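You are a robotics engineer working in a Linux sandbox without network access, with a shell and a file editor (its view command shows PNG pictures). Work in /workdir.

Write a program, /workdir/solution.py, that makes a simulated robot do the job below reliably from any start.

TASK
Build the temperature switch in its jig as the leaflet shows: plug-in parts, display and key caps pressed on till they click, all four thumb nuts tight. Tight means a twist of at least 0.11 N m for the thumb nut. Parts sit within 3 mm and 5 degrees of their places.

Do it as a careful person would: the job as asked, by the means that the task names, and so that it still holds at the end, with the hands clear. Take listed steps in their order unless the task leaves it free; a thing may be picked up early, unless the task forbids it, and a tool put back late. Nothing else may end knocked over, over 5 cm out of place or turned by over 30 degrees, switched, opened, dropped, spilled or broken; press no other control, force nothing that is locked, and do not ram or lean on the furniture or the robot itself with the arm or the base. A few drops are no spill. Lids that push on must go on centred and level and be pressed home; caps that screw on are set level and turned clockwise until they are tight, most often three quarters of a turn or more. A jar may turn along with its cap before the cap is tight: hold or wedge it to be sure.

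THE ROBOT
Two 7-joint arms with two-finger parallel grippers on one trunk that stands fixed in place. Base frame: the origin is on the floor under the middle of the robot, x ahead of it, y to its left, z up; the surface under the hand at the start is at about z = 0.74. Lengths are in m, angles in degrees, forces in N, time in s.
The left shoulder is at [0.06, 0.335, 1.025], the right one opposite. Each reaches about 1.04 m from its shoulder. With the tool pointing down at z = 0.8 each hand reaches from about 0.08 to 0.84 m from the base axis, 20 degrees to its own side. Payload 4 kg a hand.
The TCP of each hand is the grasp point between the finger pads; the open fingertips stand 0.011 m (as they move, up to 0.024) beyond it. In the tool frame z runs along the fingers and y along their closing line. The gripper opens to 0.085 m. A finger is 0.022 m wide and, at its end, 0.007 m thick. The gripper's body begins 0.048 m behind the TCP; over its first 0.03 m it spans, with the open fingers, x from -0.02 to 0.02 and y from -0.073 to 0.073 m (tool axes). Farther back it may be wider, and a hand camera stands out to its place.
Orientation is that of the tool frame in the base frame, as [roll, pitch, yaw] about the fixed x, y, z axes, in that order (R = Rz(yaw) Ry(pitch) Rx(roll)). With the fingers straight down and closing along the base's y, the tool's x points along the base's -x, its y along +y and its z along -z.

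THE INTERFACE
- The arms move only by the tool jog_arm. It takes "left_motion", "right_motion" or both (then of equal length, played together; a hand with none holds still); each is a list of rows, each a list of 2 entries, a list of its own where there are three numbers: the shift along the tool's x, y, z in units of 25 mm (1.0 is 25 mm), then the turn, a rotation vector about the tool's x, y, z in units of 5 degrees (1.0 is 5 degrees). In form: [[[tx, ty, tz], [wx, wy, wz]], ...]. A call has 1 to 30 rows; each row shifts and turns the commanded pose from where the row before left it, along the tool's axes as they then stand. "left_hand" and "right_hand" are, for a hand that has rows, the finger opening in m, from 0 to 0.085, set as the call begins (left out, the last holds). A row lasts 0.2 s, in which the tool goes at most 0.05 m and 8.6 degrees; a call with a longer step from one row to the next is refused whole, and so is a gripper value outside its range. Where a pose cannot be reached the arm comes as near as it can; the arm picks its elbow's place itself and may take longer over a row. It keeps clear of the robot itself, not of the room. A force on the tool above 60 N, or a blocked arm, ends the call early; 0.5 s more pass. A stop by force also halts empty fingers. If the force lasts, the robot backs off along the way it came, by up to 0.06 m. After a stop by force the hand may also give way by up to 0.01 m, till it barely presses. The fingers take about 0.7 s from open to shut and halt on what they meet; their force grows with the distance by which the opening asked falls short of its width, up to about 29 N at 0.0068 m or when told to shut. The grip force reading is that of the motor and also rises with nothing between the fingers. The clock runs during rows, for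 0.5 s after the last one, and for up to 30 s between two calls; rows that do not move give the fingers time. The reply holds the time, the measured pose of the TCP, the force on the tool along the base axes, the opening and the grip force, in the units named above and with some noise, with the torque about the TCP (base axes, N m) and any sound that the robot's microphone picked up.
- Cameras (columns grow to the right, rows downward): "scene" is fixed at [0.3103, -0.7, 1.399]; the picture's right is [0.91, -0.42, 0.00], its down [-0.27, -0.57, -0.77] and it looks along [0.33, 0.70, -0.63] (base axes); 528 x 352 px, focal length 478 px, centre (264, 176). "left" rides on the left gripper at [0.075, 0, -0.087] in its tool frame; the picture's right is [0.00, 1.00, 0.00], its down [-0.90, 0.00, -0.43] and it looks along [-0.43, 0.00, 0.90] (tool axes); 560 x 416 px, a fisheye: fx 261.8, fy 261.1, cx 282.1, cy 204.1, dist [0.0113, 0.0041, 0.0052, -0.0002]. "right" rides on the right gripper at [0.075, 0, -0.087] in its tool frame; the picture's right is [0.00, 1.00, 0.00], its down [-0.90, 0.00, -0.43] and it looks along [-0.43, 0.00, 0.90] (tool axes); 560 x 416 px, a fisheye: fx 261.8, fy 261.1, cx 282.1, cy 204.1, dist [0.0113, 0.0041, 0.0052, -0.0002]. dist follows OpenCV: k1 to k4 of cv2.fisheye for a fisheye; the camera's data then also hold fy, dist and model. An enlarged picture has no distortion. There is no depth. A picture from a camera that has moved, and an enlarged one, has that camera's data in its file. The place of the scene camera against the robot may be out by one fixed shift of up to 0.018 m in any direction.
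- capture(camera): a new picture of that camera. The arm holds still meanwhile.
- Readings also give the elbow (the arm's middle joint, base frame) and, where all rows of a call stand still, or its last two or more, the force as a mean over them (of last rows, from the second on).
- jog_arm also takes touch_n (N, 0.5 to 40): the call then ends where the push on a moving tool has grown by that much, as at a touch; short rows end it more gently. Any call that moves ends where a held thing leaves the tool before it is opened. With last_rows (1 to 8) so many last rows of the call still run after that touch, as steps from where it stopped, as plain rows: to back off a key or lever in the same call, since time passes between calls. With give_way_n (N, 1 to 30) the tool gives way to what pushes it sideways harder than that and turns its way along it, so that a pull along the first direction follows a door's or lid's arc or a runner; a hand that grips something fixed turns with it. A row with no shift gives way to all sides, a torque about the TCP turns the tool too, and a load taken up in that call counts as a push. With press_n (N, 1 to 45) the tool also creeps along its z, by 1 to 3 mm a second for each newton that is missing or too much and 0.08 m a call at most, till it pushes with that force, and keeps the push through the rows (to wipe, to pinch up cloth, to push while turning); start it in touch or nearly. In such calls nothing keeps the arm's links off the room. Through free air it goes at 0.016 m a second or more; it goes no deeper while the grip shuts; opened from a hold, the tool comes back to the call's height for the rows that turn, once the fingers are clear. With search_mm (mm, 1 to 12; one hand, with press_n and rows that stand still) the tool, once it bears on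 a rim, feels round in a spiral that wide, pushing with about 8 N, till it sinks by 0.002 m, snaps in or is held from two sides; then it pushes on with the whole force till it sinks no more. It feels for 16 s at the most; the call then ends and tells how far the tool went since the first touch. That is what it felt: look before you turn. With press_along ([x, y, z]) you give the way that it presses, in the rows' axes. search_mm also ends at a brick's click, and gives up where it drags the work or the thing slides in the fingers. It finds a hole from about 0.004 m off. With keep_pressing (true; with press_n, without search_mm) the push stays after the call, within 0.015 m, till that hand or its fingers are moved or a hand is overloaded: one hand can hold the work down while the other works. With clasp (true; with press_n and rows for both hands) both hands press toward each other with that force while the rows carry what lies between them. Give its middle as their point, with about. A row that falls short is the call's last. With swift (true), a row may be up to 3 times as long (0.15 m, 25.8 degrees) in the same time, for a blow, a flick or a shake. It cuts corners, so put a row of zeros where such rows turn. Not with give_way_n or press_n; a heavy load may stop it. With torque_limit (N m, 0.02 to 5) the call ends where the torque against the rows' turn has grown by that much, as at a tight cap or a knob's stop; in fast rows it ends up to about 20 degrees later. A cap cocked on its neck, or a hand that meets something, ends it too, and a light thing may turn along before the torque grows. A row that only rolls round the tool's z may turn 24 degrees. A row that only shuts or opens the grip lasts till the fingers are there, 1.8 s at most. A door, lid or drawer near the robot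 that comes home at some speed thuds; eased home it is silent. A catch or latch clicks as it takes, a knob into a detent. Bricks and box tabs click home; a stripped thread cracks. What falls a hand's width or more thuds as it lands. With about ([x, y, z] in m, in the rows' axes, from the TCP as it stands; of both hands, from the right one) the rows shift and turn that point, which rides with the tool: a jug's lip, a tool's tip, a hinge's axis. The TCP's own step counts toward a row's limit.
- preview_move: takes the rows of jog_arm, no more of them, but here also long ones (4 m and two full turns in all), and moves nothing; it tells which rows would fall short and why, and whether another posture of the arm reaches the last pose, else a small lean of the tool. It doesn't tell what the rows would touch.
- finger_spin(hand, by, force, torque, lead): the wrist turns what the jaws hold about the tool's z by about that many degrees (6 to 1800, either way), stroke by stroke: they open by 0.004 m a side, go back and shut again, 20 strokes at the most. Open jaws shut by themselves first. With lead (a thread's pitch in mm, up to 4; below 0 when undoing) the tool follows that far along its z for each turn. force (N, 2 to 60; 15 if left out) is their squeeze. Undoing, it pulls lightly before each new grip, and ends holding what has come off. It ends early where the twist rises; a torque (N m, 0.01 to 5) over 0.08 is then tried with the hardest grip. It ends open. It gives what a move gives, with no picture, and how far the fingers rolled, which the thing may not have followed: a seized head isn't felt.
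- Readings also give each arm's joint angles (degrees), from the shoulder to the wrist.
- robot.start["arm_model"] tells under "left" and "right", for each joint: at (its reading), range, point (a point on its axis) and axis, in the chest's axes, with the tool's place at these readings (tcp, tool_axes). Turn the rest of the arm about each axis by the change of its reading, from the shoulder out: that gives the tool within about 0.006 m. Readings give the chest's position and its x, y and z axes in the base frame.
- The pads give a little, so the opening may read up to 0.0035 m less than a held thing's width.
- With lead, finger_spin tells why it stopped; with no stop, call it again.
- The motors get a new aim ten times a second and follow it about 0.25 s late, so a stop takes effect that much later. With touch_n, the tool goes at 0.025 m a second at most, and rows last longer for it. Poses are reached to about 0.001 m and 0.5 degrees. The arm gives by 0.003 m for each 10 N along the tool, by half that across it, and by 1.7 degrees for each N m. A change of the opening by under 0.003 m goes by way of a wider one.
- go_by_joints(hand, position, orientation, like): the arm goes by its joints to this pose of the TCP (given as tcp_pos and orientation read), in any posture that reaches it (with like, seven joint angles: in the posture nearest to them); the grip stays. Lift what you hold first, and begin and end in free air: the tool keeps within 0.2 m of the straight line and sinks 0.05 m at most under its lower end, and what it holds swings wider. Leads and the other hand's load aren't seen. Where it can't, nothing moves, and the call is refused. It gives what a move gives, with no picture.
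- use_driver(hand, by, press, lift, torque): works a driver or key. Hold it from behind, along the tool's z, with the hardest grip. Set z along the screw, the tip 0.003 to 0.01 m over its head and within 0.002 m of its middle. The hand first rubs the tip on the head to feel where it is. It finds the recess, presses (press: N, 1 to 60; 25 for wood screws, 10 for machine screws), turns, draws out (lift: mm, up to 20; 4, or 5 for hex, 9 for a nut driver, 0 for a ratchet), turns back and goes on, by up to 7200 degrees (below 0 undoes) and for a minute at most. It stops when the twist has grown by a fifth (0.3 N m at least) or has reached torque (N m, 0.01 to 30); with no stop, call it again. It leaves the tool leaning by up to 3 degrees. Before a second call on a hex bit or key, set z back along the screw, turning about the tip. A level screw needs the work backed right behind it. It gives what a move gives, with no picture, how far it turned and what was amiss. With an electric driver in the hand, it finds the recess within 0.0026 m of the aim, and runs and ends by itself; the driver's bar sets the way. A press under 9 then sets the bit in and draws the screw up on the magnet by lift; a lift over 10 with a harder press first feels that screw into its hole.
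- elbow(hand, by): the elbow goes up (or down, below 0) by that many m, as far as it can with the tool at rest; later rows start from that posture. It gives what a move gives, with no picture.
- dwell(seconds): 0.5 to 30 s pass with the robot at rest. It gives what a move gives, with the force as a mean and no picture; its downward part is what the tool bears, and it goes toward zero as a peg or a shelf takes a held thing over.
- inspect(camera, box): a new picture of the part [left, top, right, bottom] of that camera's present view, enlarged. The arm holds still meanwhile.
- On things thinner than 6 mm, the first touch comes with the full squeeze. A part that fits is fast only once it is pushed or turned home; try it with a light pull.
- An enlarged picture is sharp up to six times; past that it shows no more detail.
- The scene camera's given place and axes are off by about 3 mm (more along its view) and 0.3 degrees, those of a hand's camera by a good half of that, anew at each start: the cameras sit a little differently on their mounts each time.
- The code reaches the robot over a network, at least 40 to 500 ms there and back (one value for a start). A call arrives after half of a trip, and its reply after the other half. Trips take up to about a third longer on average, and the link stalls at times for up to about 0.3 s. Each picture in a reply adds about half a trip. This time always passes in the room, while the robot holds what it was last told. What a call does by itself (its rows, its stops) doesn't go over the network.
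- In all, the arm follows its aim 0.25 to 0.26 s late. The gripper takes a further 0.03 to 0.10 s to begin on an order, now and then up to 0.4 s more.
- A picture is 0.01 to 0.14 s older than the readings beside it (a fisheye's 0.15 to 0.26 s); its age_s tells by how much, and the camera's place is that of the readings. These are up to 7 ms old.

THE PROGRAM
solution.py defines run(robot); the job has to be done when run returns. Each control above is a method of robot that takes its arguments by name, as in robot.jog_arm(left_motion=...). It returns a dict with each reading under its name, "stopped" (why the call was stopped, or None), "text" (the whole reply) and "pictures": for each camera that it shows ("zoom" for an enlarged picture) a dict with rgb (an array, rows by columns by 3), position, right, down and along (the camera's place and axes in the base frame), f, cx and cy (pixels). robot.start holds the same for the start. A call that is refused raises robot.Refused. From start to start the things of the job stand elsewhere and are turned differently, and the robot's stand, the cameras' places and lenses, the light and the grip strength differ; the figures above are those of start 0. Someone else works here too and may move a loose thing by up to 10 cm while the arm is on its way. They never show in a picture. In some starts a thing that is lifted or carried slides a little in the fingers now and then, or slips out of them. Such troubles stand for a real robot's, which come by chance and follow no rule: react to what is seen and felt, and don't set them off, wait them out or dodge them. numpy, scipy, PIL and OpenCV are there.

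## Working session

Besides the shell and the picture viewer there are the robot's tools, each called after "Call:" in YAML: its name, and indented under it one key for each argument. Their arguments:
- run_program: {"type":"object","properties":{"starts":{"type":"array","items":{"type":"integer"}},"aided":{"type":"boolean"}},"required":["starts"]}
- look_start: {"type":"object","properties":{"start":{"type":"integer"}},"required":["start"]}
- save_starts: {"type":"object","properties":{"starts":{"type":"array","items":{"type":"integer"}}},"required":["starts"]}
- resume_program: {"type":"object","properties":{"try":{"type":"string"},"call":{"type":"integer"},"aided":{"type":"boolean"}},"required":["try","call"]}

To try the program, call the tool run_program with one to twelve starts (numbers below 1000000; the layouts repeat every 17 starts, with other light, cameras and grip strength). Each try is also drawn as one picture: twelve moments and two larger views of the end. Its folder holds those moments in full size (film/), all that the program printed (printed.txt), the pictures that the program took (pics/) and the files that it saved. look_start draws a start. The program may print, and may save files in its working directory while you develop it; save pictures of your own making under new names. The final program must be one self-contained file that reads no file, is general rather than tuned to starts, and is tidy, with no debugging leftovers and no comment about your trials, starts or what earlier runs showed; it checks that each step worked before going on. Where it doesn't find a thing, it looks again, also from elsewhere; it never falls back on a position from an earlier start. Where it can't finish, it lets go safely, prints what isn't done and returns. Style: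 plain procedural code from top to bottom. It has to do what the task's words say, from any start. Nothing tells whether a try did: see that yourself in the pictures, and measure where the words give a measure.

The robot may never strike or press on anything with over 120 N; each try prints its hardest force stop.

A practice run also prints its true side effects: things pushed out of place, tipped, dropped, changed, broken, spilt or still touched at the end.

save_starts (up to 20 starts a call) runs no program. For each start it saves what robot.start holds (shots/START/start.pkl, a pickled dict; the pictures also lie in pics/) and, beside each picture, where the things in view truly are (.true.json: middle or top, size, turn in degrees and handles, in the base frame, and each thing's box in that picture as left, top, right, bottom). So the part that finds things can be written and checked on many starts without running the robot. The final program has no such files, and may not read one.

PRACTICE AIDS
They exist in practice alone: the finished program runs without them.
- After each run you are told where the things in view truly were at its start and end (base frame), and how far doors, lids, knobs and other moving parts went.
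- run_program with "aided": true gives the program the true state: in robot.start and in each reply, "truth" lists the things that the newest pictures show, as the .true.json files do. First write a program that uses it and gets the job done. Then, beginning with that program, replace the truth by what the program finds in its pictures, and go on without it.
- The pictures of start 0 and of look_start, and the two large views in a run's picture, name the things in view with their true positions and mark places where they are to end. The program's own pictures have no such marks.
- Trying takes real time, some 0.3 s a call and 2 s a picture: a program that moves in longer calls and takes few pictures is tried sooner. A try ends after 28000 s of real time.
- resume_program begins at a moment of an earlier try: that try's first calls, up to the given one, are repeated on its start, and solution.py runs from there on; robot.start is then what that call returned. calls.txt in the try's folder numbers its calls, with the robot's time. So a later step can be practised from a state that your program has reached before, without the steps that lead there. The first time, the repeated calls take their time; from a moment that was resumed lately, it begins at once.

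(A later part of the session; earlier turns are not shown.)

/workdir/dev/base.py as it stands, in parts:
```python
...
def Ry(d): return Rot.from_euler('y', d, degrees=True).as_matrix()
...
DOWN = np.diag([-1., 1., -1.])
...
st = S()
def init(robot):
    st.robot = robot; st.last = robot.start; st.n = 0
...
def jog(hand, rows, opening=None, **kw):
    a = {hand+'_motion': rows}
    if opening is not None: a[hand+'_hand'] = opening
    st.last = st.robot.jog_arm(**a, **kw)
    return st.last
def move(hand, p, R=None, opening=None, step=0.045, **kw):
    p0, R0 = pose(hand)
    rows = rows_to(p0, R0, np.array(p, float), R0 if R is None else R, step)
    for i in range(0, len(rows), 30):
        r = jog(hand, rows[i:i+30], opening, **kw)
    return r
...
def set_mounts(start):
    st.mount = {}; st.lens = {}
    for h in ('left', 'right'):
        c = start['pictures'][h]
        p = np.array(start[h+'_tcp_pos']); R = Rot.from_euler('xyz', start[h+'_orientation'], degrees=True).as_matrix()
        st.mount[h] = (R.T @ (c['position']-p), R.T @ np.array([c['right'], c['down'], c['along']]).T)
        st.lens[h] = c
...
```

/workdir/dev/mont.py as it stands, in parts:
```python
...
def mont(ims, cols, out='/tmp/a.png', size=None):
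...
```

View /tmp/a.png

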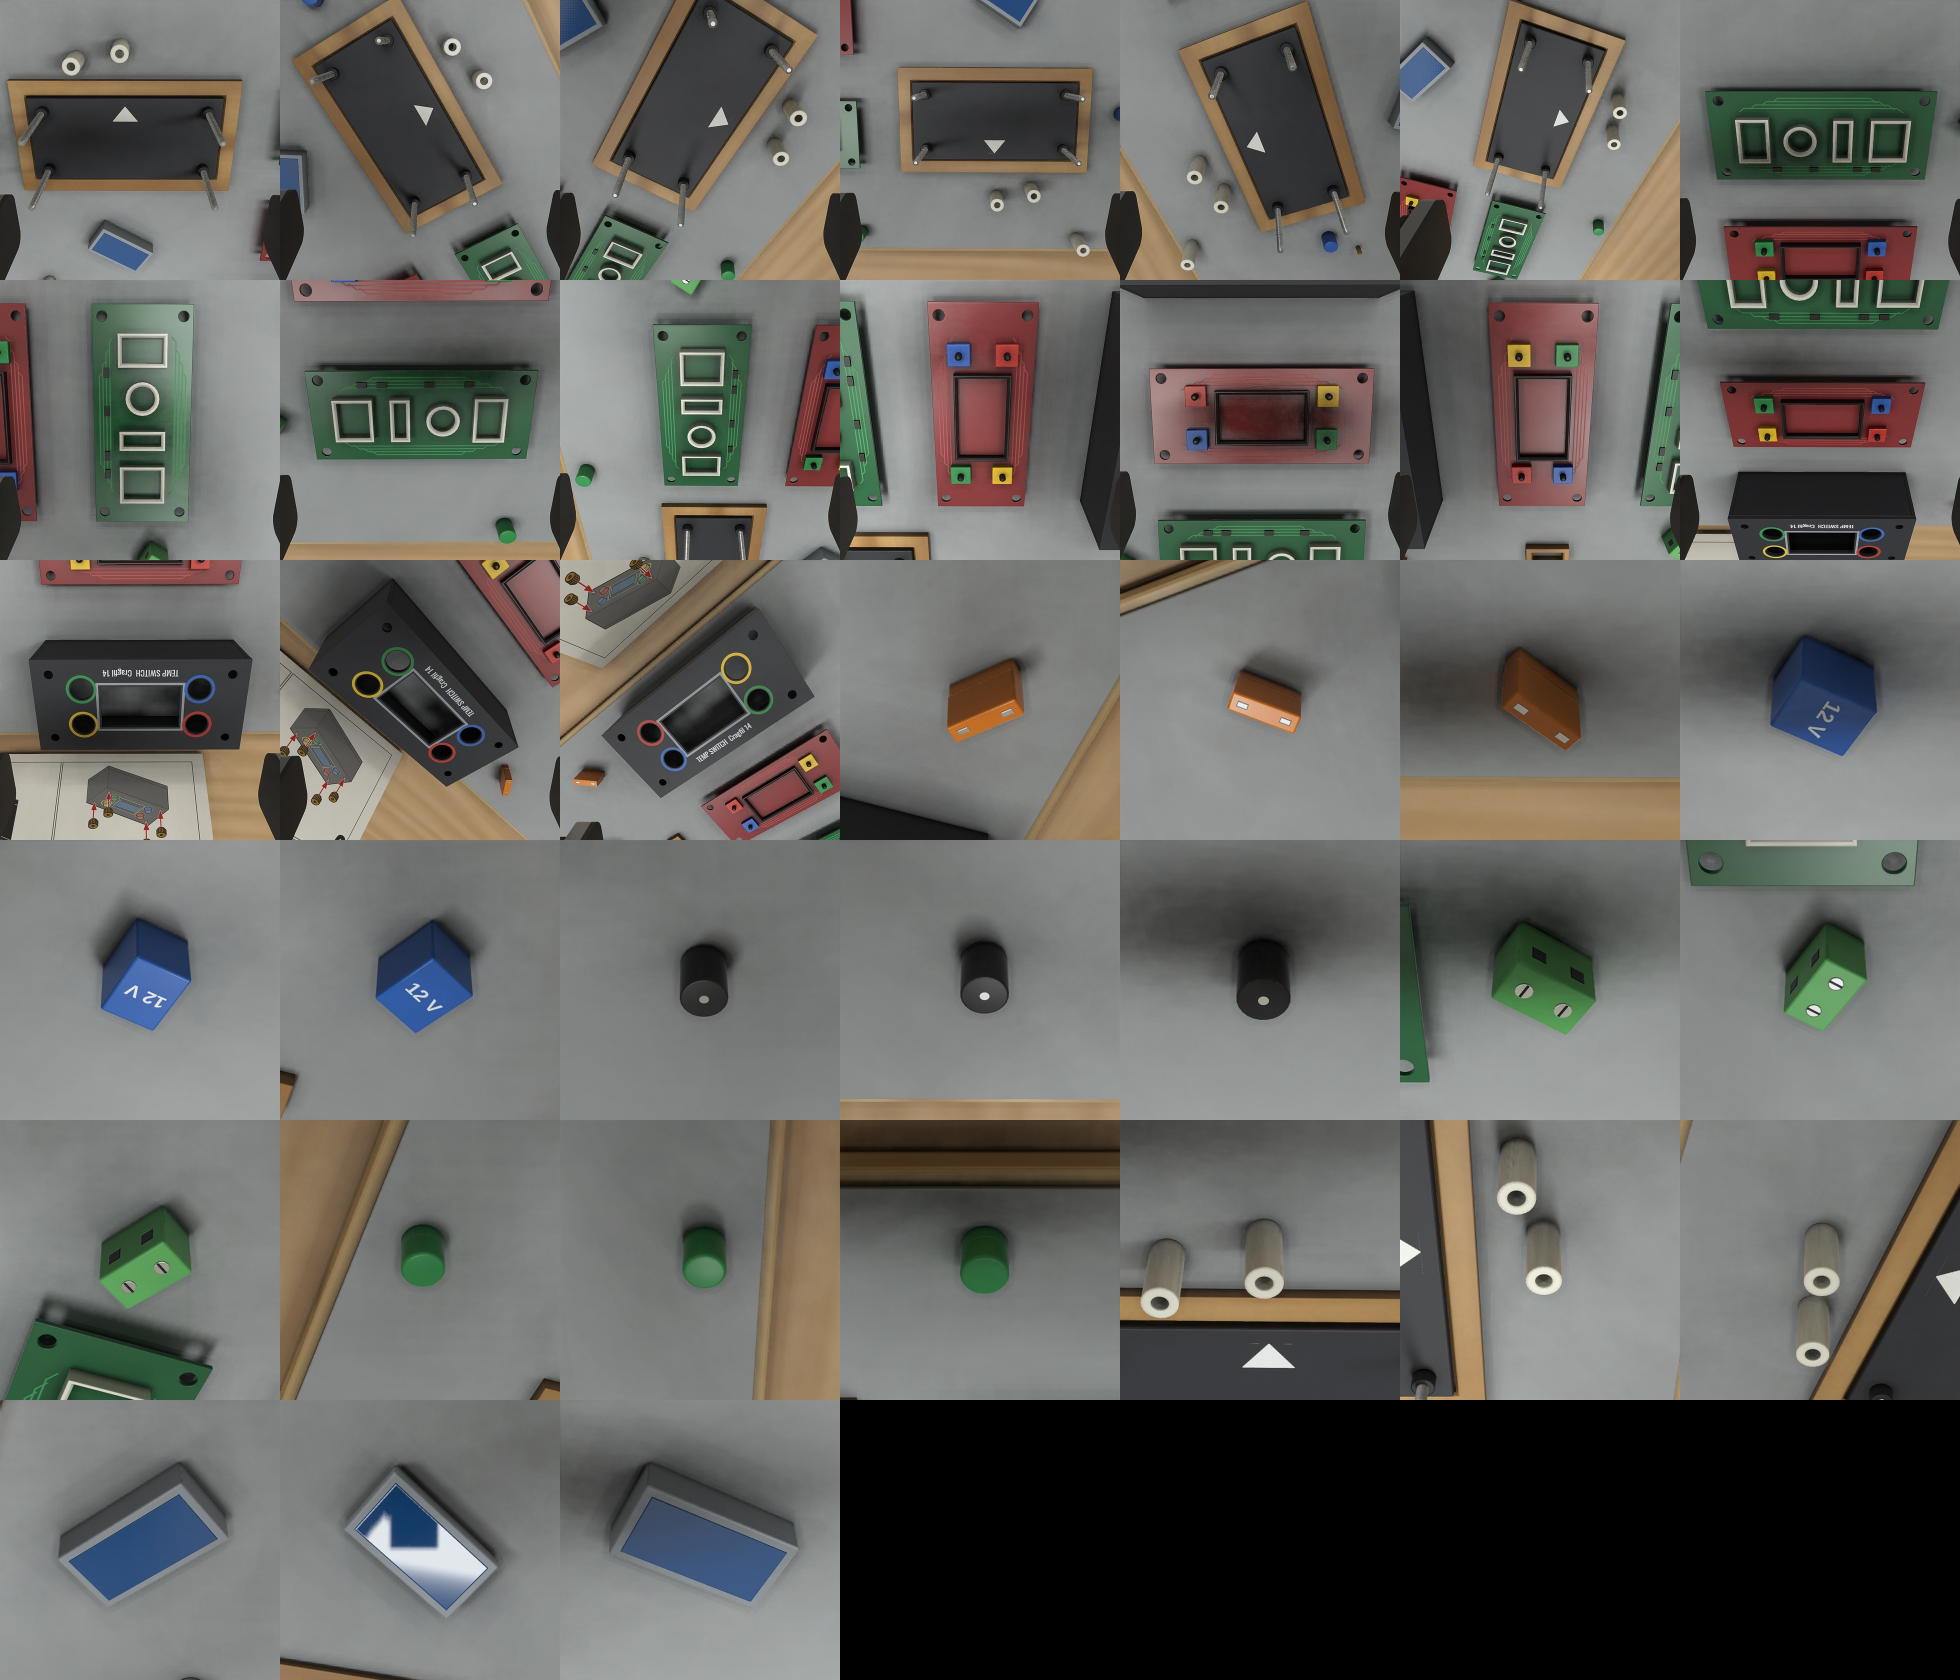

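```bash
cd /workdir; cat > dev/fit0.py <<'E'
import numpy as np, cv2, pickle
from scipy.spatial.transform import Rotation as Rot
from scipy.optimize import least_squares
np.set_printoptions(precision=3,suppress=True,linewidth=200)
def view(pic):
    A=np.array([pic['right'],pic['down'],pic['along']]).T
    u,_,vt=np.linalg.svd(A)
    return dict(o=np.array(pic['position']),A=u@vt,f=pic['f'],c=np.array([pic['cx'],pic['cy']]),rgb=pic['rgb'],img=cv2.GaussianBlur(pic['rgb'].astype(np.float32),(0,0),0.8))
def corrected(v,m):
    w=dict(v); w['o']=v['o']+v['A']@(m[:3]*1e-3); w['A']=v['A']@Rot.from_rotvec(np.radians(m[3:6])).as_matrix(); return w
def project(v,P):
    q=(P-v['o'])@v['A']; return v['c']+v['f']*q[...,:2]/q[...,2:]
def rectify(v,c,z,half,px=0.00015,yaw=-90):
    xs=np.arange(-half[0],half[0],px); ys=np.arange(half[1],-half[1],-px)
    X,Y=np.meshgrid(xs,ys); a=np.radians(yaw)
    P=np.stack([c[0]+X*np.cos(a)-Y*np.sin(a),c[1]+X*np.sin(a)+Y*np.cos(a),np.full_like(X,z)],-1)
    uv=project(v,P).astype(np.float32)
    im=cv2.remap(v['rgb'],uv[...,0],uv[...,1],cv2.INTER_CUBIC)[...,::-1].copy()
    for k in range(-70,71,10):
        u=int((k*1e-3+half[0])/px); cv2.line(im,(u,0),(u,12),(0,255,255),1); cv2.putText(im,str(k),(u-10,25),0,0.4,(0,255,255))
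        u=int((half[1]-k*1e-3)/px); cv2.line(im,(0,u),(12,u),(0,255,255),1); cv2.putText(im,str(k),(14,u+4),0,0.4,(0,255,255))
    return im
def seg(a,b,n=12):
    a,b=np.array(a,float),np.array(b,float); t=np.linspace(.12,.88,n)[:,None]
    return np.hstack([a+(b-a)*t,np.tile((b-a)/np.linalg.norm(b-a),(n,1))])
def rect(x,y,w,h,z,n=10):
    c=[(x-w/2,y-h/2,z),(x+w/2,y-h/2,z),(x+w/2,y+h/2,z),(x-w/2,y+h/2,z)]
    return np.vstack([seg(c[i],c[(i+1)%4],n) for i in range(4)])
def circ(x,y,r,z,n=20):
    a=np.arange(n)*2*np.pi/n
    return np.stack([x+r*np.cos(a),y+r*np.sin(a),0*a+z,-np.sin(a),np.cos(a),0*a],1)
def find_edges(v,uv,nrm,rng):
    s=np.arange(-rng-1,rng+1.01,0.5); tan=nrm[:,::-1]*[1,-1]
    prof=0
    for t in (-1.5,0,1.5):
        g=(uv[:,None]+nrm[:,None]*s[None,:,None]+tan[:,None]*t).astype(np.float32)
        prof=prof+cv2.remap(v['img'],g[...,0],g[...,1],cv2.INTER_LINEAR,borderMode=cv2.BORDER_REPLICATE)/3
    d=np.linalg.norm(prof[:,2:]-prof[:,:-2],axis=2); s=s[1:-1]
    sc=d*np.exp(-0.5*(s/(0.7*rng))**2)
    peak=np.zeros_like(d,bool); peak[:,1:-1]=(d[:,1:-1]>=d[:,:-2])&(d[:,1:-1]>d[:,2:])
    k=np.clip(np.argmax(sc*peak,1),1,len(s)-2); i=np.arange(len(k))
    a,b,c=d[i,k-1],d[i,k],d[i,k+1]
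    off=s[k]+0.25*(a-c)/np.minimum(a-2*b+c,-1e-6)
    ok=peak[i,k]&(b>3)&(uv.min(1)>5)&(uv.max(1)<555)
    return np.where(ok,off,0),np.where(ok,np.minimum(b/12,1),0)
def solve(fun,x0,ranges,prior=None):
    """fun(x)->list of (view, world samples Nx6, visible)"""
    x=np.array(x0,float)
    for rng in ranges:
        obs=[]
        for v,E,vis in fun(x):
            uv=project(v,E[:,:3]); t=project(v,E[:,:3]+1e-4*E[:,3:6])-uv; t/=np.linalg.norm(t,axis=1)[:,None]
            n=t[:,::-1]*[-1,1]; off,w=find_edges(v,uv,n,rng); obs.append((uv+n*off[:,None],n,w*vis))
        def res(x):
            r=[w*((project(v,E[:,:3])-q)*n).sum(1) for (v,E,_),(q,n,w) in zip(fun(x),obs)]
            return np.concatenate(r+[(x-x0)*(0.02 if prior is None else prior)])
        x=least_squares(res,x,loss='cauchy',f_scale=max(0.4,rng/6),max_nfev=10).x
    r=res(x)[:-len(x)]; print('median abs res',np.median(np.abs(r[r!=0])),'frac<1',np.mean(np.abs(r[r!=0])<1))
    return x
def place(E,p,R):
    return np.hstack([E[:,:3]*1e-3@R.T+p,E[:,3:6]@R.T])
def Rz(d): return Rot.from_euler('z',d,degrees=True).as_matrix()
def draw(v,E,vis=None,s=2):
    im=cv2.resize(v['rgb'][...,::-1],None,fx=s,fy=s,interpolation=cv2.INTER_CUBIC)
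    for k,(u,w) in enumerate(project(v,E[:,:3])):
        if vis is None or np.broadcast_to(vis,len(E))[k]: cv2.circle(im,(int(round((u+.5)*s-.5)),int(round((w+.5)*s-.5))),1,(255,0,255),-1)
    return im
E
cat > /tmp/t.py <<'E'
import sys; sys.path.insert(0,'/workdir/dev')
from fit0 import *; from mont import mont
D=pickle.load(open('/workdir/runs/006_start8/data.pkl','rb'))
V={}
for d in D: V.setdefault(d['name'],[]).append(view(d['pic']))
mont([rectify(V['jig'][3],(.58,-.02),.757,(.075,.045)),rectify(V['power'][1],(.58,.13),.762,(.075,.045)),rectify(V['dboard'][1],(.664,.13),.762,(.075,.045)),rectify(V['cover'][0],(.755,.13),.792,(.075,.045))],2)
E
python3 /tmp/t.py
```

```text
(no output)
```

View /tmp/a.png

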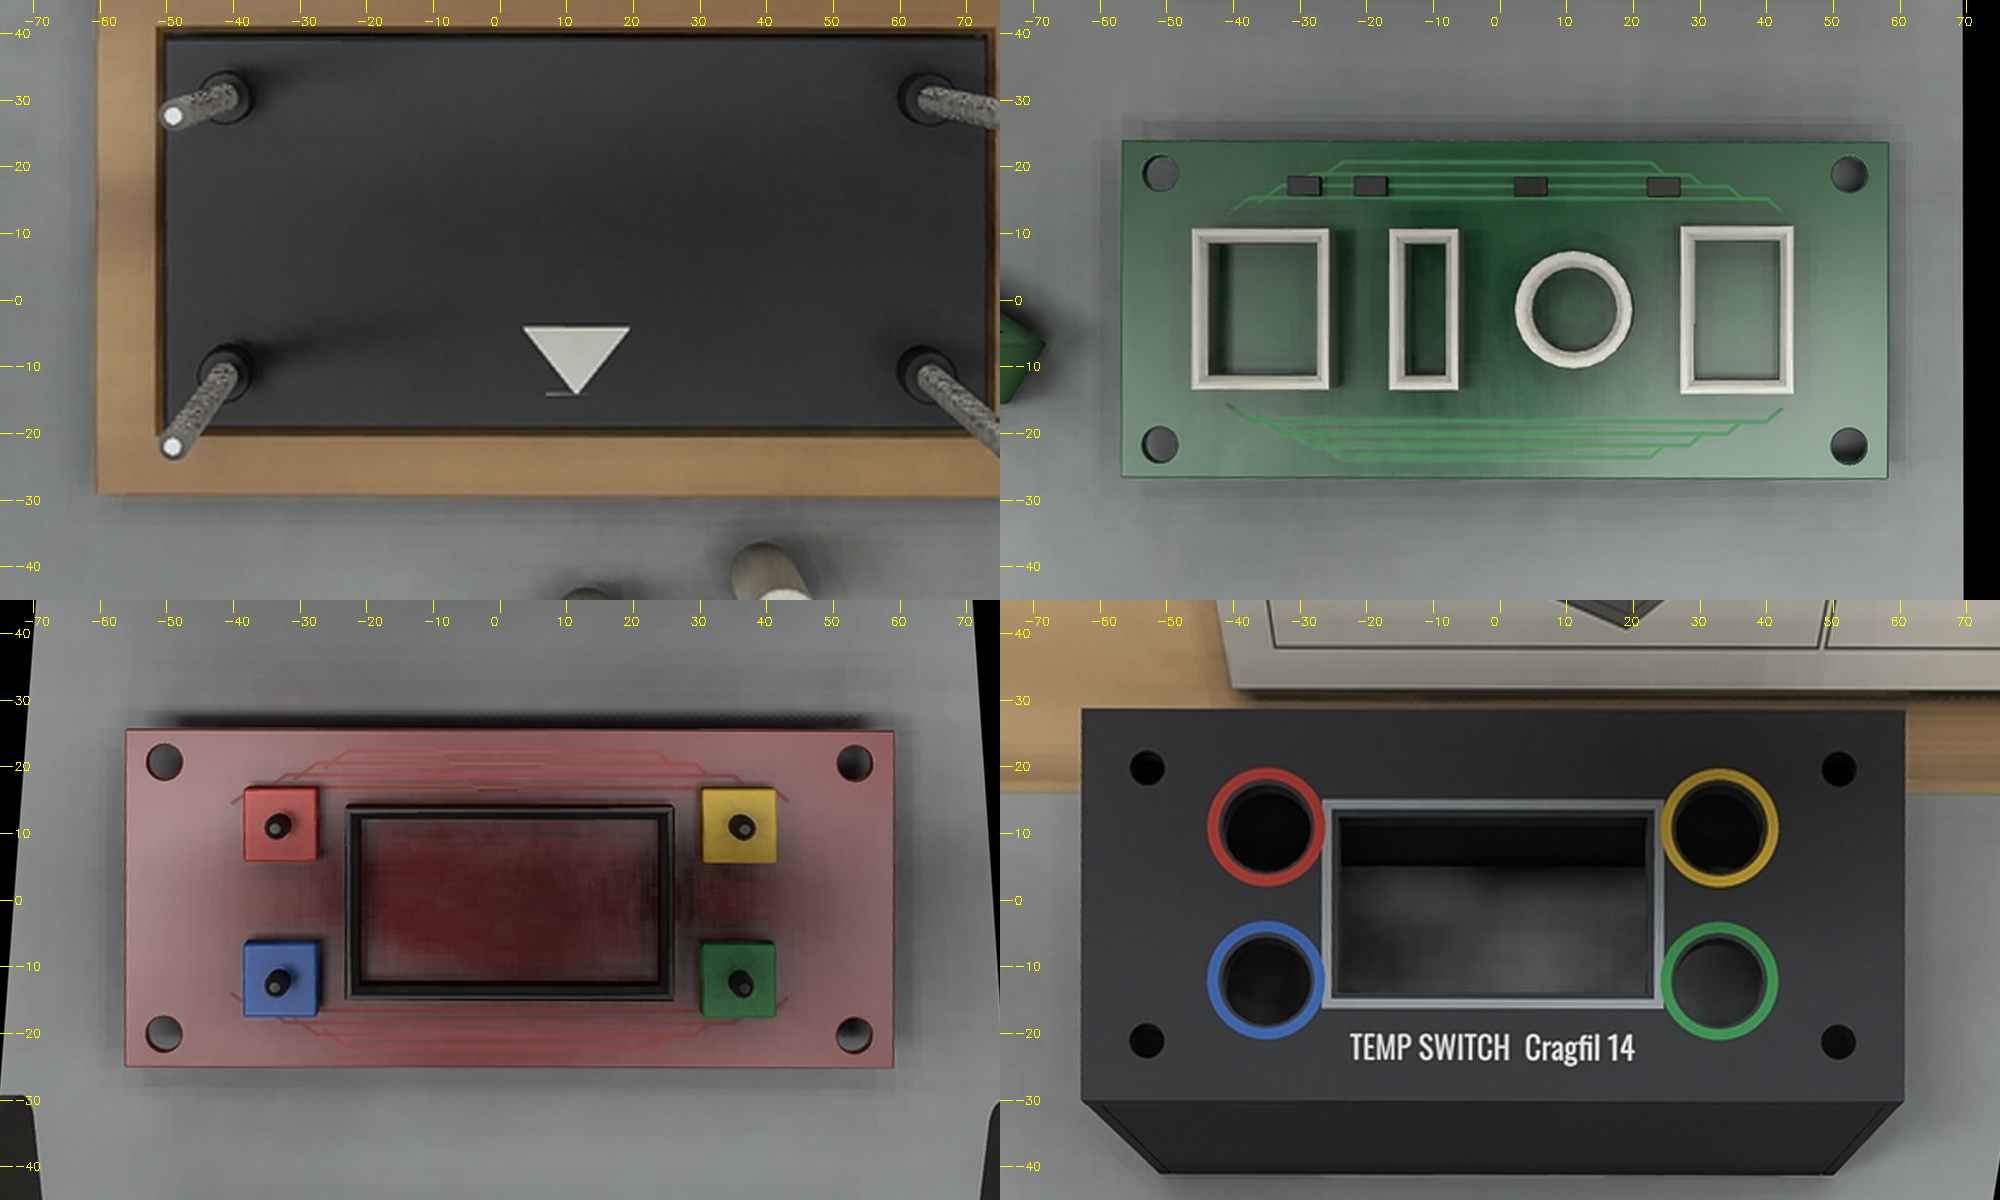

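```bash
cd /workdir; cat > /tmp/t.py <<'E'
import sys; sys.path.insert(0,'/workdir/dev')
from fit0 import *; from mont import mont
D=pickle.load(open('/workdir/runs/006_start8/data.pkl','rb'))
V={}
for d in D: V.setdefault(d['name'],[]).append(view(d['pic']))
Q=[(1,1),(1,-1),(-1,1),(-1,-1)]
par=dict(m0=0,m1=0,m2=0,m3=0,m4=0,m5=0, px=580,py=130,pz=762,pa=-90, dx=664,dy=130,dz=762,da=-90, cx=755,cy=130,cz=792,ca=-90,jx=590,jy=-31.5,jz=757,ja=-90,
 L=116,W=51,hx=52,hy=20.5,hr=2.7,sz=4.5,s1=-36,s2=-12,s3=10.3,s4=34,w1=20.5,w2=10.3,w3=17,w4=16.5,h1=23.5,h2=23.5,h4=24.5,
 kx=34,ky=11.5,kw=11,kz=3,dw=48.5,dh=28.5,ddz=3,CL=124,CW=59,cr=2.6,ro=8.8,ri=7,bw=51,bh=31,chx=52,chy=20.5,ckx=34,cky=11.5,
 JL=143,JW=78,Jz=0,t0=-14.2,t1=-24.2,tw=8,sth=48,str=1.5,sx=52,sy=20.5)
K=list(par)
def models(x):
    class g: pass
    for k,v in zip(K,x): setattr(g,k,v)
    board=np.vstack([rect(0,0,g.L,g.W,0,16)]+[circ(a*g.hx,b*g.hy,g.hr,0,16) for a,b in Q])
    power=np.vstack([board,rect(g.s1,0,g.w1,g.h1,g.sz),rect(g.s2,0,g.w2,g.h2,g.sz),circ(g.s3,0,g.w3/2,g.sz,30),rect(g.s4,0,g.w4,g.h4,g.sz)])
    db=np.vstack([board,rect(0,0,g.dw,g.dh,g.ddz)]+[rect(a*g.kx,b*g.ky,g.kw,g.kw,g.kz,6) for a,b in Q])
    cov=np.vstack([rect(0,0,g.CL,g.CW,0,16),rect(0,0,g.bw,g.bh,0)]+[circ(a*g.chx,b*g.chy,g.cr,0,16) for a,b in Q]+[circ(a*g.ckx,b*g.cky,r,0,20) for a,b in Q for r in(g.ro,g.ri)])
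    T=[(-g.tw,g.t0,0),(g.tw,g.t0,0),(0,g.t1,0)]
    jig=np.vstack([rect(0,0,g.JL,g.JW,g.Jz,16)]+[seg(T[i],T[(i+1)%3],10) for i in range(3)]+[circ(a*g.sx,b*g.sy,g.str,g.sth,12) for a,b in Q])
    return dict(power=place(power,np.array([g.px,g.py,g.pz])*1e-3,Rz(g.pa)),dboard=place(db,np.array([g.dx,g.dy,g.dz])*1e-3,Rz(g.da)),cover=place(cov,np.array([g.cx,g.cy,g.cz])*1e-3,Rz(g.ca)),jig=place(jig,np.array([g.jx,g.jy,g.jz])*1e-3,Rz(g.ja)))
def fun(x):
    M=models(x); return [(corrected(v,x[:6]),M[n],1) for n in M for v in V[n]]
x0=np.array(list(par.values()),float)
pr=np.full(len(K),30.); pr[:22]=0.1
x=solve(fun,x0,[12,8,6],prior=pr)
x=solve(fun,x,[6,5,4,3,2.5],prior=np.full(len(K),0.1))
print({k:round(float(v),2) for k,v in zip(K,x)})
F=fun(x); pickle.dump(x[:6],open('/tmp/m8.pkl','wb'))
mont([draw(F[i][0],F[i][1]) for i in (0,5,9,11,13,15)],3,size=660)
E
python3 /tmp/t.py
```

```text
median abs res 0.31200720162472845 frac<1 0.8960160360811826
median abs res 0.25466978665231266 frac<1 0.9308443998997745
{'m0': -1.25, 'm1': 0.04, 'm2': 1.31, 'm3': 0.02, 'm4': 0.01, 'm5': 0.04, 'px': 579.98, 'py': 129.9, 'pz': 760.42, 'pa': -90.18, 'dx': 663.87, 'dy': 129.94, 'dz': 760.2, 'da': -90.14, 'cx': 754.9, 'cy': 129.89, 'cz': 790.82, 'ca': -90.15, 'jx': 589.87, 'jy': -30.18, 'jz': 755.95, 'ja': -90.14, 'L': 115.45, 'W': 50.71, 'hx': 51.9, 'hy': 20.46, 'hr': 2.69, 'sz': 5.09, 's1': -34.93, 's2': -10.99, 's3': 10.94, 's4': 34.87, 'w1': 20.06, 'w2': 10.14, 'w3': 17.07, 'w4': 16.59, 'h1': 23.58, 'h2': 23.54, 'h4': 24.55, 'kx': 33.99, 'ky': 11.5, 'kw': 10.75, 'kz': 3.31, 'dw': 48.47, 'dh': 28.46, 'ddz': 4.19, 'CL': 123.57, 'CW': 58.66, 'cr': 2.56, 'ro': 8.83, 'ri': 7.14, 'bw': 51.22, 'bh': 31.31, 'chx': 51.86, 'chy': 20.45, 'ckx': 33.96, 'cky': 11.49, 'JL': 144.39, 'JW': 79.45, 'Jz': -2.08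, 't0': -13.98, 't1': -24.22, 'tw': 8.18, 'sth': 45.85, 'str': 0.94, 'sx': 51.88, 'sy': 20.46}
```

View /tmp/a.png

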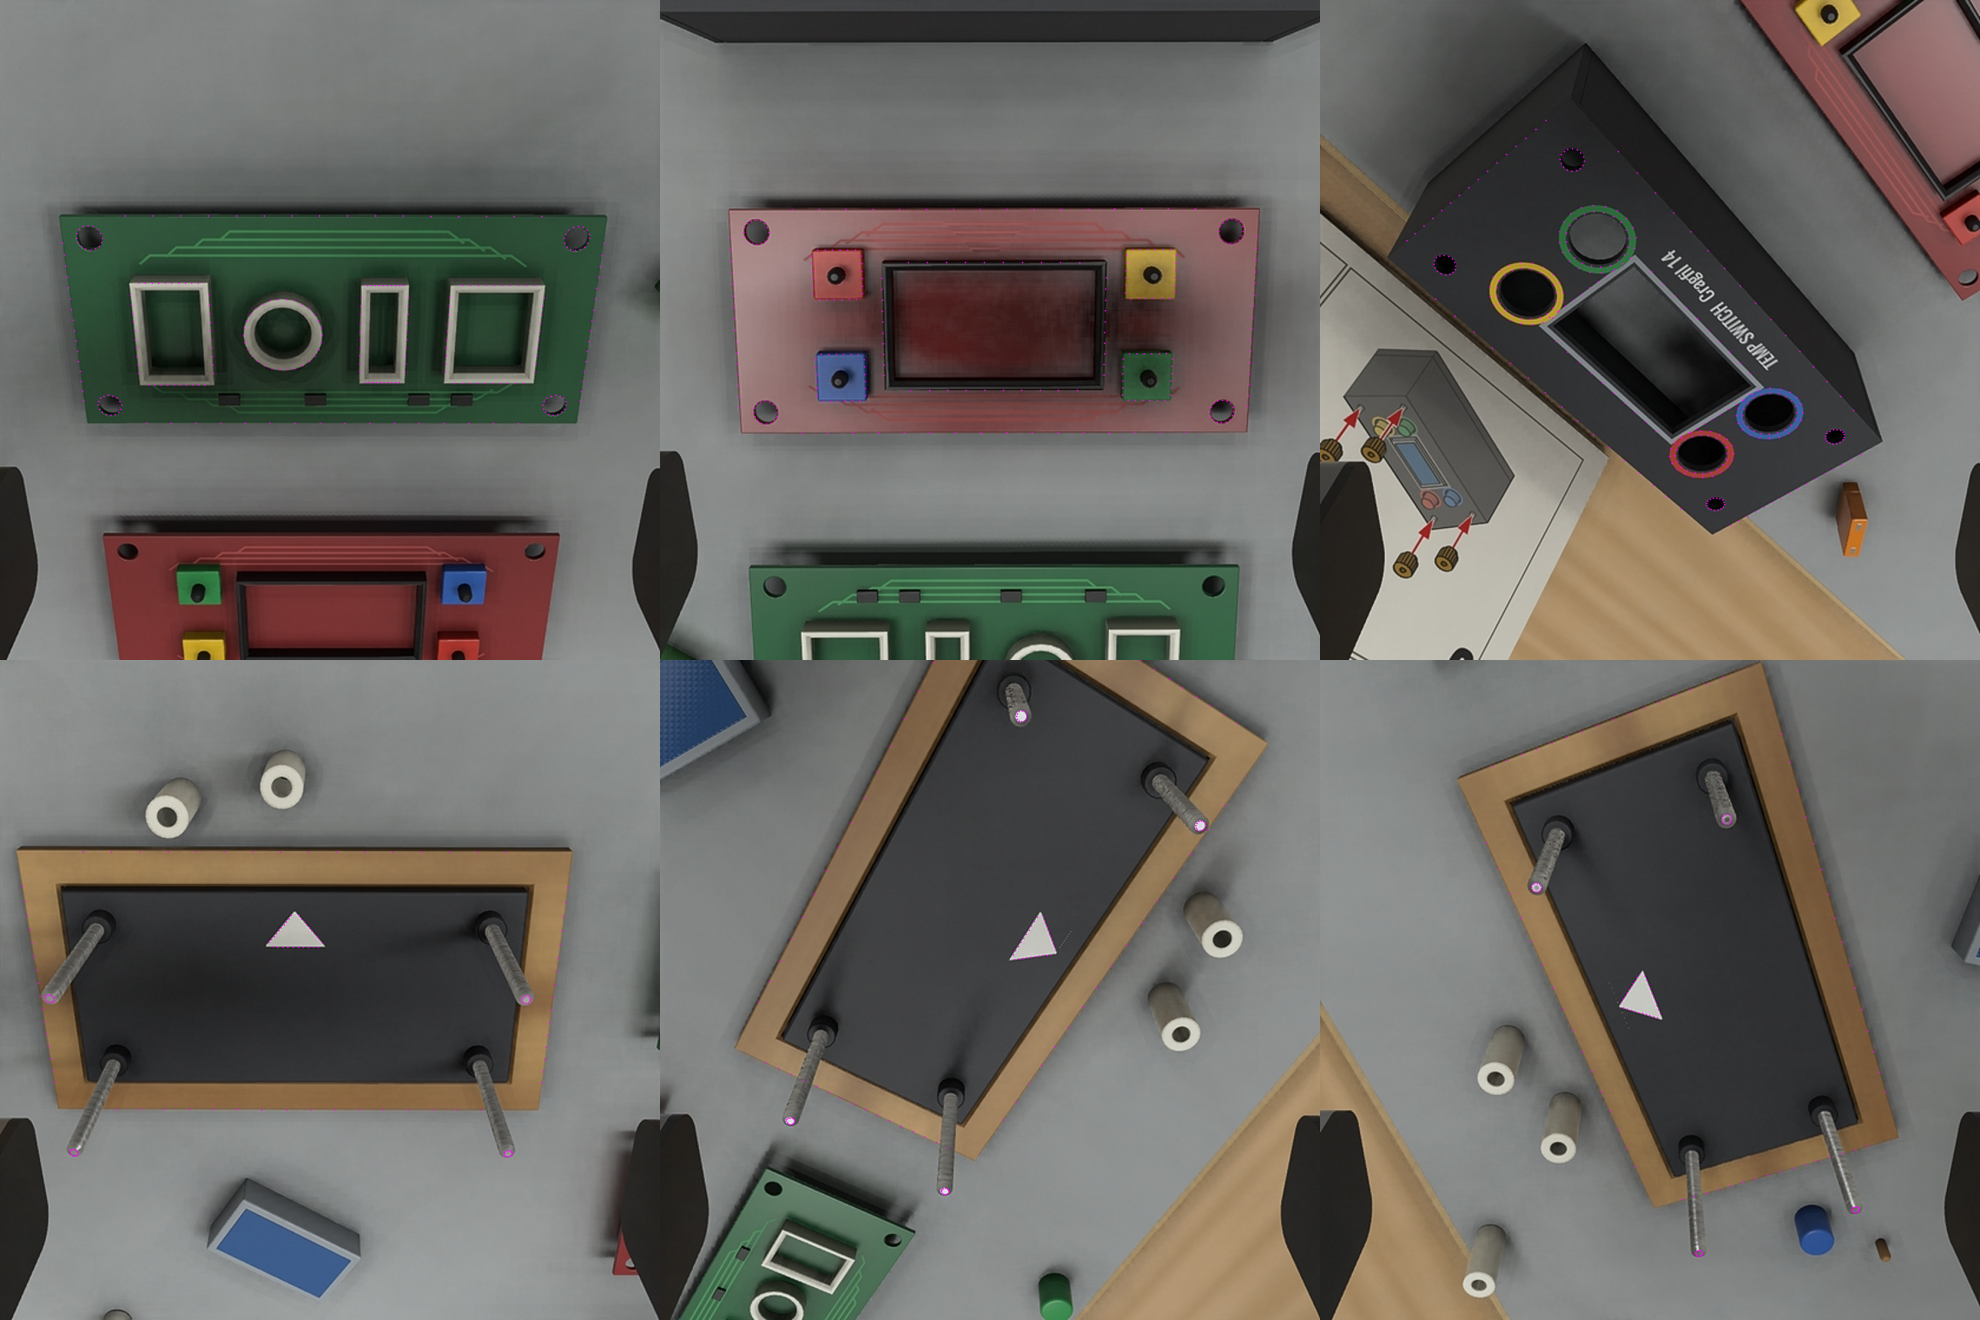

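```bash
cd /workdir; sed -i "s/c=np.array(\[pic\['cx'\],pic\['cy'\]\])/c=np.array([pic['cx'],pic['cy']])-0.5/" dev/fit0.py; python3 /tmp/t.py | tail -1 | cut -c1-420; cat >> dev/fit0.py <<'E'
def rbox(a,b,c,r):
    d=np.array([[1,0,0],[0,1,0],[0,0,1],[1,1,0],[1,0,1],[0,1,1],[1,1,1]],float); d/=np.linalg.norm(d,axis=1)[:,None]
    return np.vstack([(np.array([a,b,c])/2-r+r*d)*[i,j,k] for i in(1,-1) for j in(1,-1) for k in(1,-1)])
def rcyl(D,H,rt,rb,n=48):
    a=np.arange(n)*2*np.pi/n; out=[]
    for s,r in((1,rt),(-1,rb)):
        for t in (0,np.pi/4,np.pi/2):
            q=D/2-r+r*np.cos(t); out.append(np.stack([q*np.cos(a),q*np.sin(a),0*a+s*(H/2-r+r*np.sin(t))],1))
    return np.vstack(out)
def hull_samples(v,P,n=70):
    uv=project(v,P); h=cv2.convexHull(uv.astype(np.float32),returnPoints=False)[:,0]; g=np.roll(h,-1)
    L=np.linalg.norm(uv[g]-uv[h],axis=1); c=np.concatenate([[0],np.cumsum(L)]); s=(np.arange(n)+.5)/n*c[-1]
    k=np.searchsorted(c,s)-1; return h[k],g[k],((s-c[k])/L[k])[:,None]
E
cat > /tmp/t2.py <<'E'
import sys; sys.path.insert(0,'/workdir/dev')
from fit0 import *; from mont import mont
D=pickle.load(open('/workdir/runs/006_start8/data.pkl','rb')); m=pickle.load(open('/tmp/m8.pkl','rb'))
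V={}
for d in D: V.setdefault(d['name'],[]).append(corrected(view(d['pic']),m))
ims=[]
for name,x0,shape in [('fuse',[763,246,759,-42,6,19,18,.5],rbox),('relay',[695,295,758.5,-30,15.5,19,16.5,.6],rbox),('conn',[575,216,758,147,12,20,16,.6],rbox),('display',[680,-35,756,57,44,24,11.5,.5],rbox),
   ('buzzer',[594,314,757.5,0,12,15,.3,.3],rcyl),('cap',[499,77,756,0,11,12,1,.3],rcyl),('pillar',[530,-32,761,0,10,22,.3,.3],rcyl)]:
    x=np.array(x0,float)
    pts=lambda x: shape(*x[4:])*1e-3@Rz(x[3]).T+x[:3]*1e-3
    for rng in (10,6,4,3,3):
        S=[hull_samples(v,pts(x)) for v in V[name]]
        def fun(x):
            P=pts(x); return [(v,np.hstack([P[i]+(P[j]-P[i])*t,(P[j]-P[i])/np.linalg.norm(P[j]-P[i],axis=1)[:,None]]),1) for v,(i,j,t) in zip(V[name],S)]
        so=sys.stdout; sys.stdout=open('/dev/null','w') if rng>3 else so
        x=solve(fun,x,[rng],prior=np.array([.1]*4+[20 if rng>5 else .5]*4)); sys.stdout=so
    print(name,x)
    ims.append(draw(*fun(x)[0][:2])[280:840,280:840])
mont(ims,4,size=440)
E
python3 /tmp/t2.py | grep -v median
```

```text
{'m0': -1.27, 'm1': 0.04, 'm2': 1.28, 'm3': 0.05, 'm4': -0.03, 'm5': 0.03, 'px': 579.98, 'py': 129.89, 'pz': 760.41, 'pa': -90.16, 'dx': 663.87, 'dy': 129.94, 'dz': 760.19, 'da': -90.13, 'cx': 754.89, 'cy': 129.89, 'cz': 790.84, 'ca': -90.14, 'jx': 589.87, 'jy': -30.19, 'jz': 755.97, 'ja': -90.13, 'L': 115.47, 'W': 50.72, 'hx': 51.92, 'hy': 20.46, 'hr': 2.7, 'sz': 5.1, 's1': -34.94, 's2': -10.99, 's3': 10.94, 's4': 3
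fuse [762.887 245.832 758.699 -41.146   4.588  18.248  17.865  -0.057]
relay [694.894 294.812 758.555 -29.603  14.492  17.993  15.705  -0.735]
conn [574.876 215.788 757.754 147.089  11.85   19.839  16.074   0.591]
display [679.852 -35.208 755.365  57.253  43.422  23.641  11.383   0.076]
buzzer [593.944 313.81  756.726  -2.626  11.801  16.122   0.5     1.358]
cap [498.797  76.913 755.716   2.931  10.749  11.571   0.413  -0.043]
pillar [529.86  -32.162 760.711  -4.378   9.895  21.959  -0.017  -0.075]
```

View /tmp/a.png

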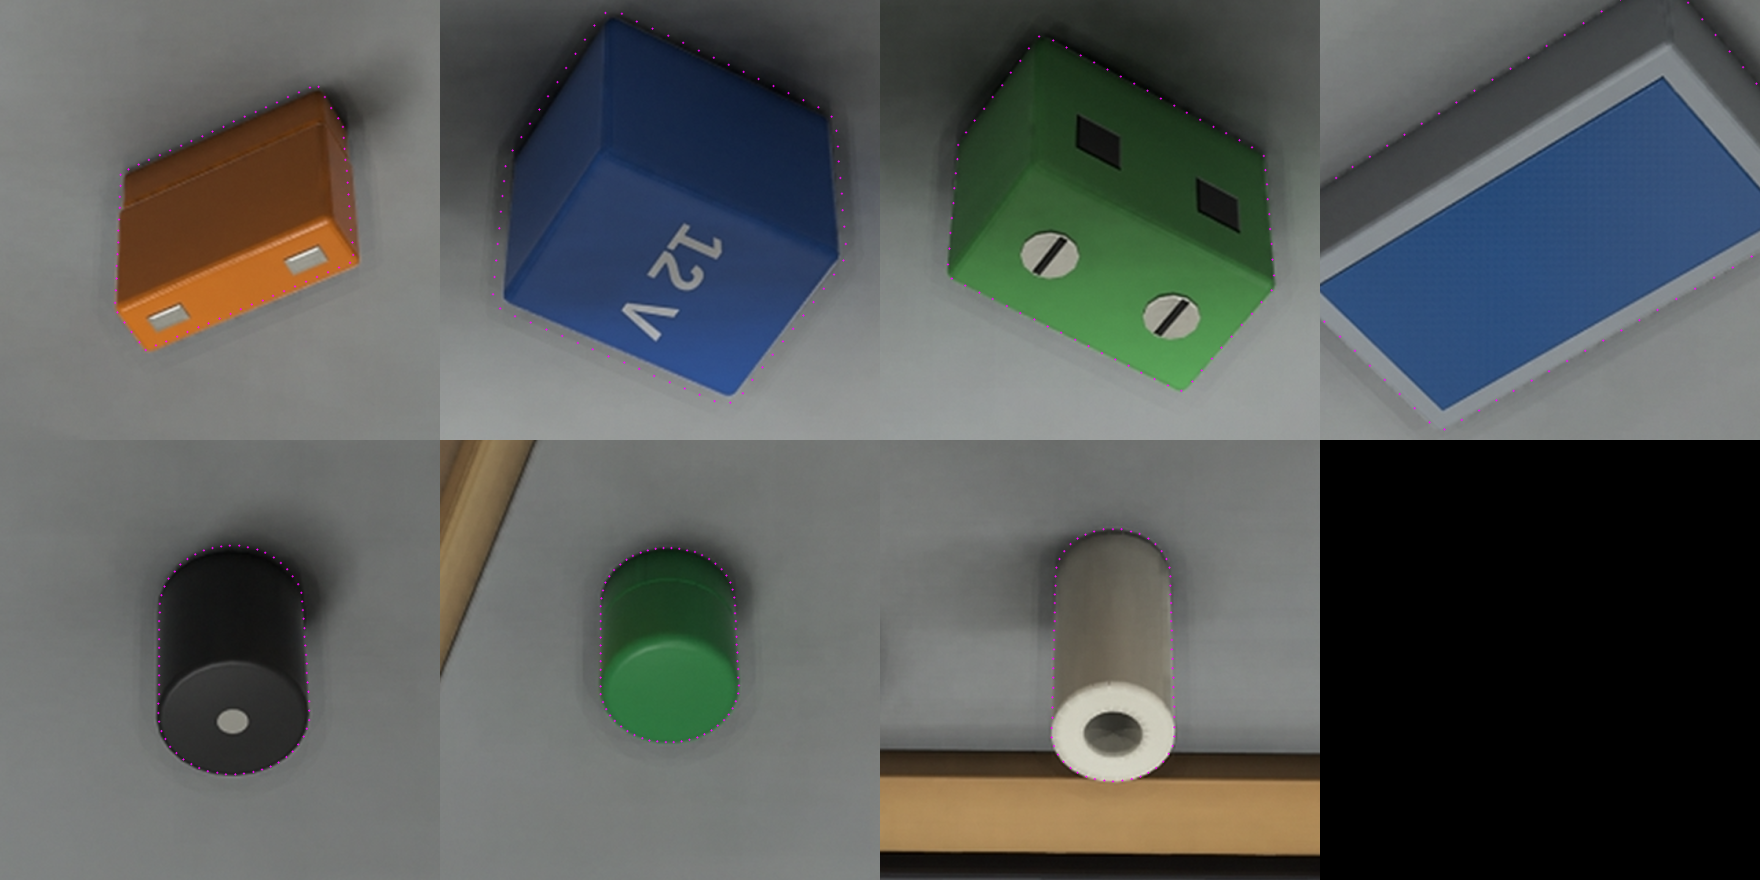

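```bash
cd /workdir
cat > solution.py <<'E'
import sys, os
sys.path.insert(0, '/workdir/dev')
from base import *
Z=[[0,0,0],[0,0,0]]
def run(robot):
    init(robot); set_mounts(robot.start)
    h='right'
    move('left', [0.40, 0.30, 1.05], DOWN)
    move(h, [0.62, -0.30, 0.82], Rz(-90) @ DOWN, opening=0.0)
    def pr(s): r=st.last; print(s, r['t'], r[h+'_tcp_pos'], r[h+'_orientation'], r[h+'_ft_force'], r[h+'_opening'], r['stopped'])
    pr('arr')
    for i in range(3): st.last=robot.dwell(seconds=0.5); pr('dwell')
    for i in range(2): jog(h,[Z]); pr('zero')
    for d in (0.3,0.3,0.3,-0.3,-0.3,-0.3,1,-1): jog(h,[[[d/25,0,0],[0,0,0]],Z]); pr(f'x{d}')
    for d in (0.3,0.3,-0.3): jog(h,[[[0,0,0],[d/5,0,d/5]],Z]); pr(f'r{d}')
    for i in range(2): move(h,[0.62,-0.30,0.82], Rz(-90) @ DOWN); pr('fix')
    for op in (0.0,0.012,0.024,0.051,0.07,0.085):
        move(h,[0.62,-0.30,0.785],Rz(-90) @ DOWN,opening=op); jog(h,[Z]*4); pr('up')
        jog(h,[[[0,0,0.001/0.025],[0,0,0]]]*30,touch_n=2); pr(f'touch {op}')
        st.last=robot.dwell(seconds=0.5); pr('  dwell')
        jog(h,[Z]*2); pr('  zero')
    print(st.last['text'])
    move(h,[0.60,-0.16,0.86],Rz(-90) @ DOWN,opening=0.012)
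    move('left',[0.60,0.08,0.93],Rz(-90)@Ry(-55)@DOWN if 0 else Rz(0)@DOWN)
    def sc(P,half=60):
        c=robot.start['pictures']['scene']; q=np.array(P)-c['position']; u=c['cx']+c['f']*(q@c['right'])/(q@c['along']); v=c['cy']+c['f']*(q@c['down'])/(q@c['along'])
        robot.inspect(camera='scene',box=[int(u-half*1.5),int(v-half),int(u+half*1.5),int(v+half)])
    move('left',[0.45,0.0,1.0],DOWN) if 0 else None
    move(h, [0.45, -0.35, 1.0], Rz(-90) @ DOWN)
    for yaw,op in ((45,0.012),(45,0.06),(135,0.012)):
        move('left',[0.45,0.22,1.12],Rz(yaw)@DOWN,opening=op); jog('left',[Z]*4)
        sc([0.45,0.22,1.17],105)
E
```

```text
(no output)
```

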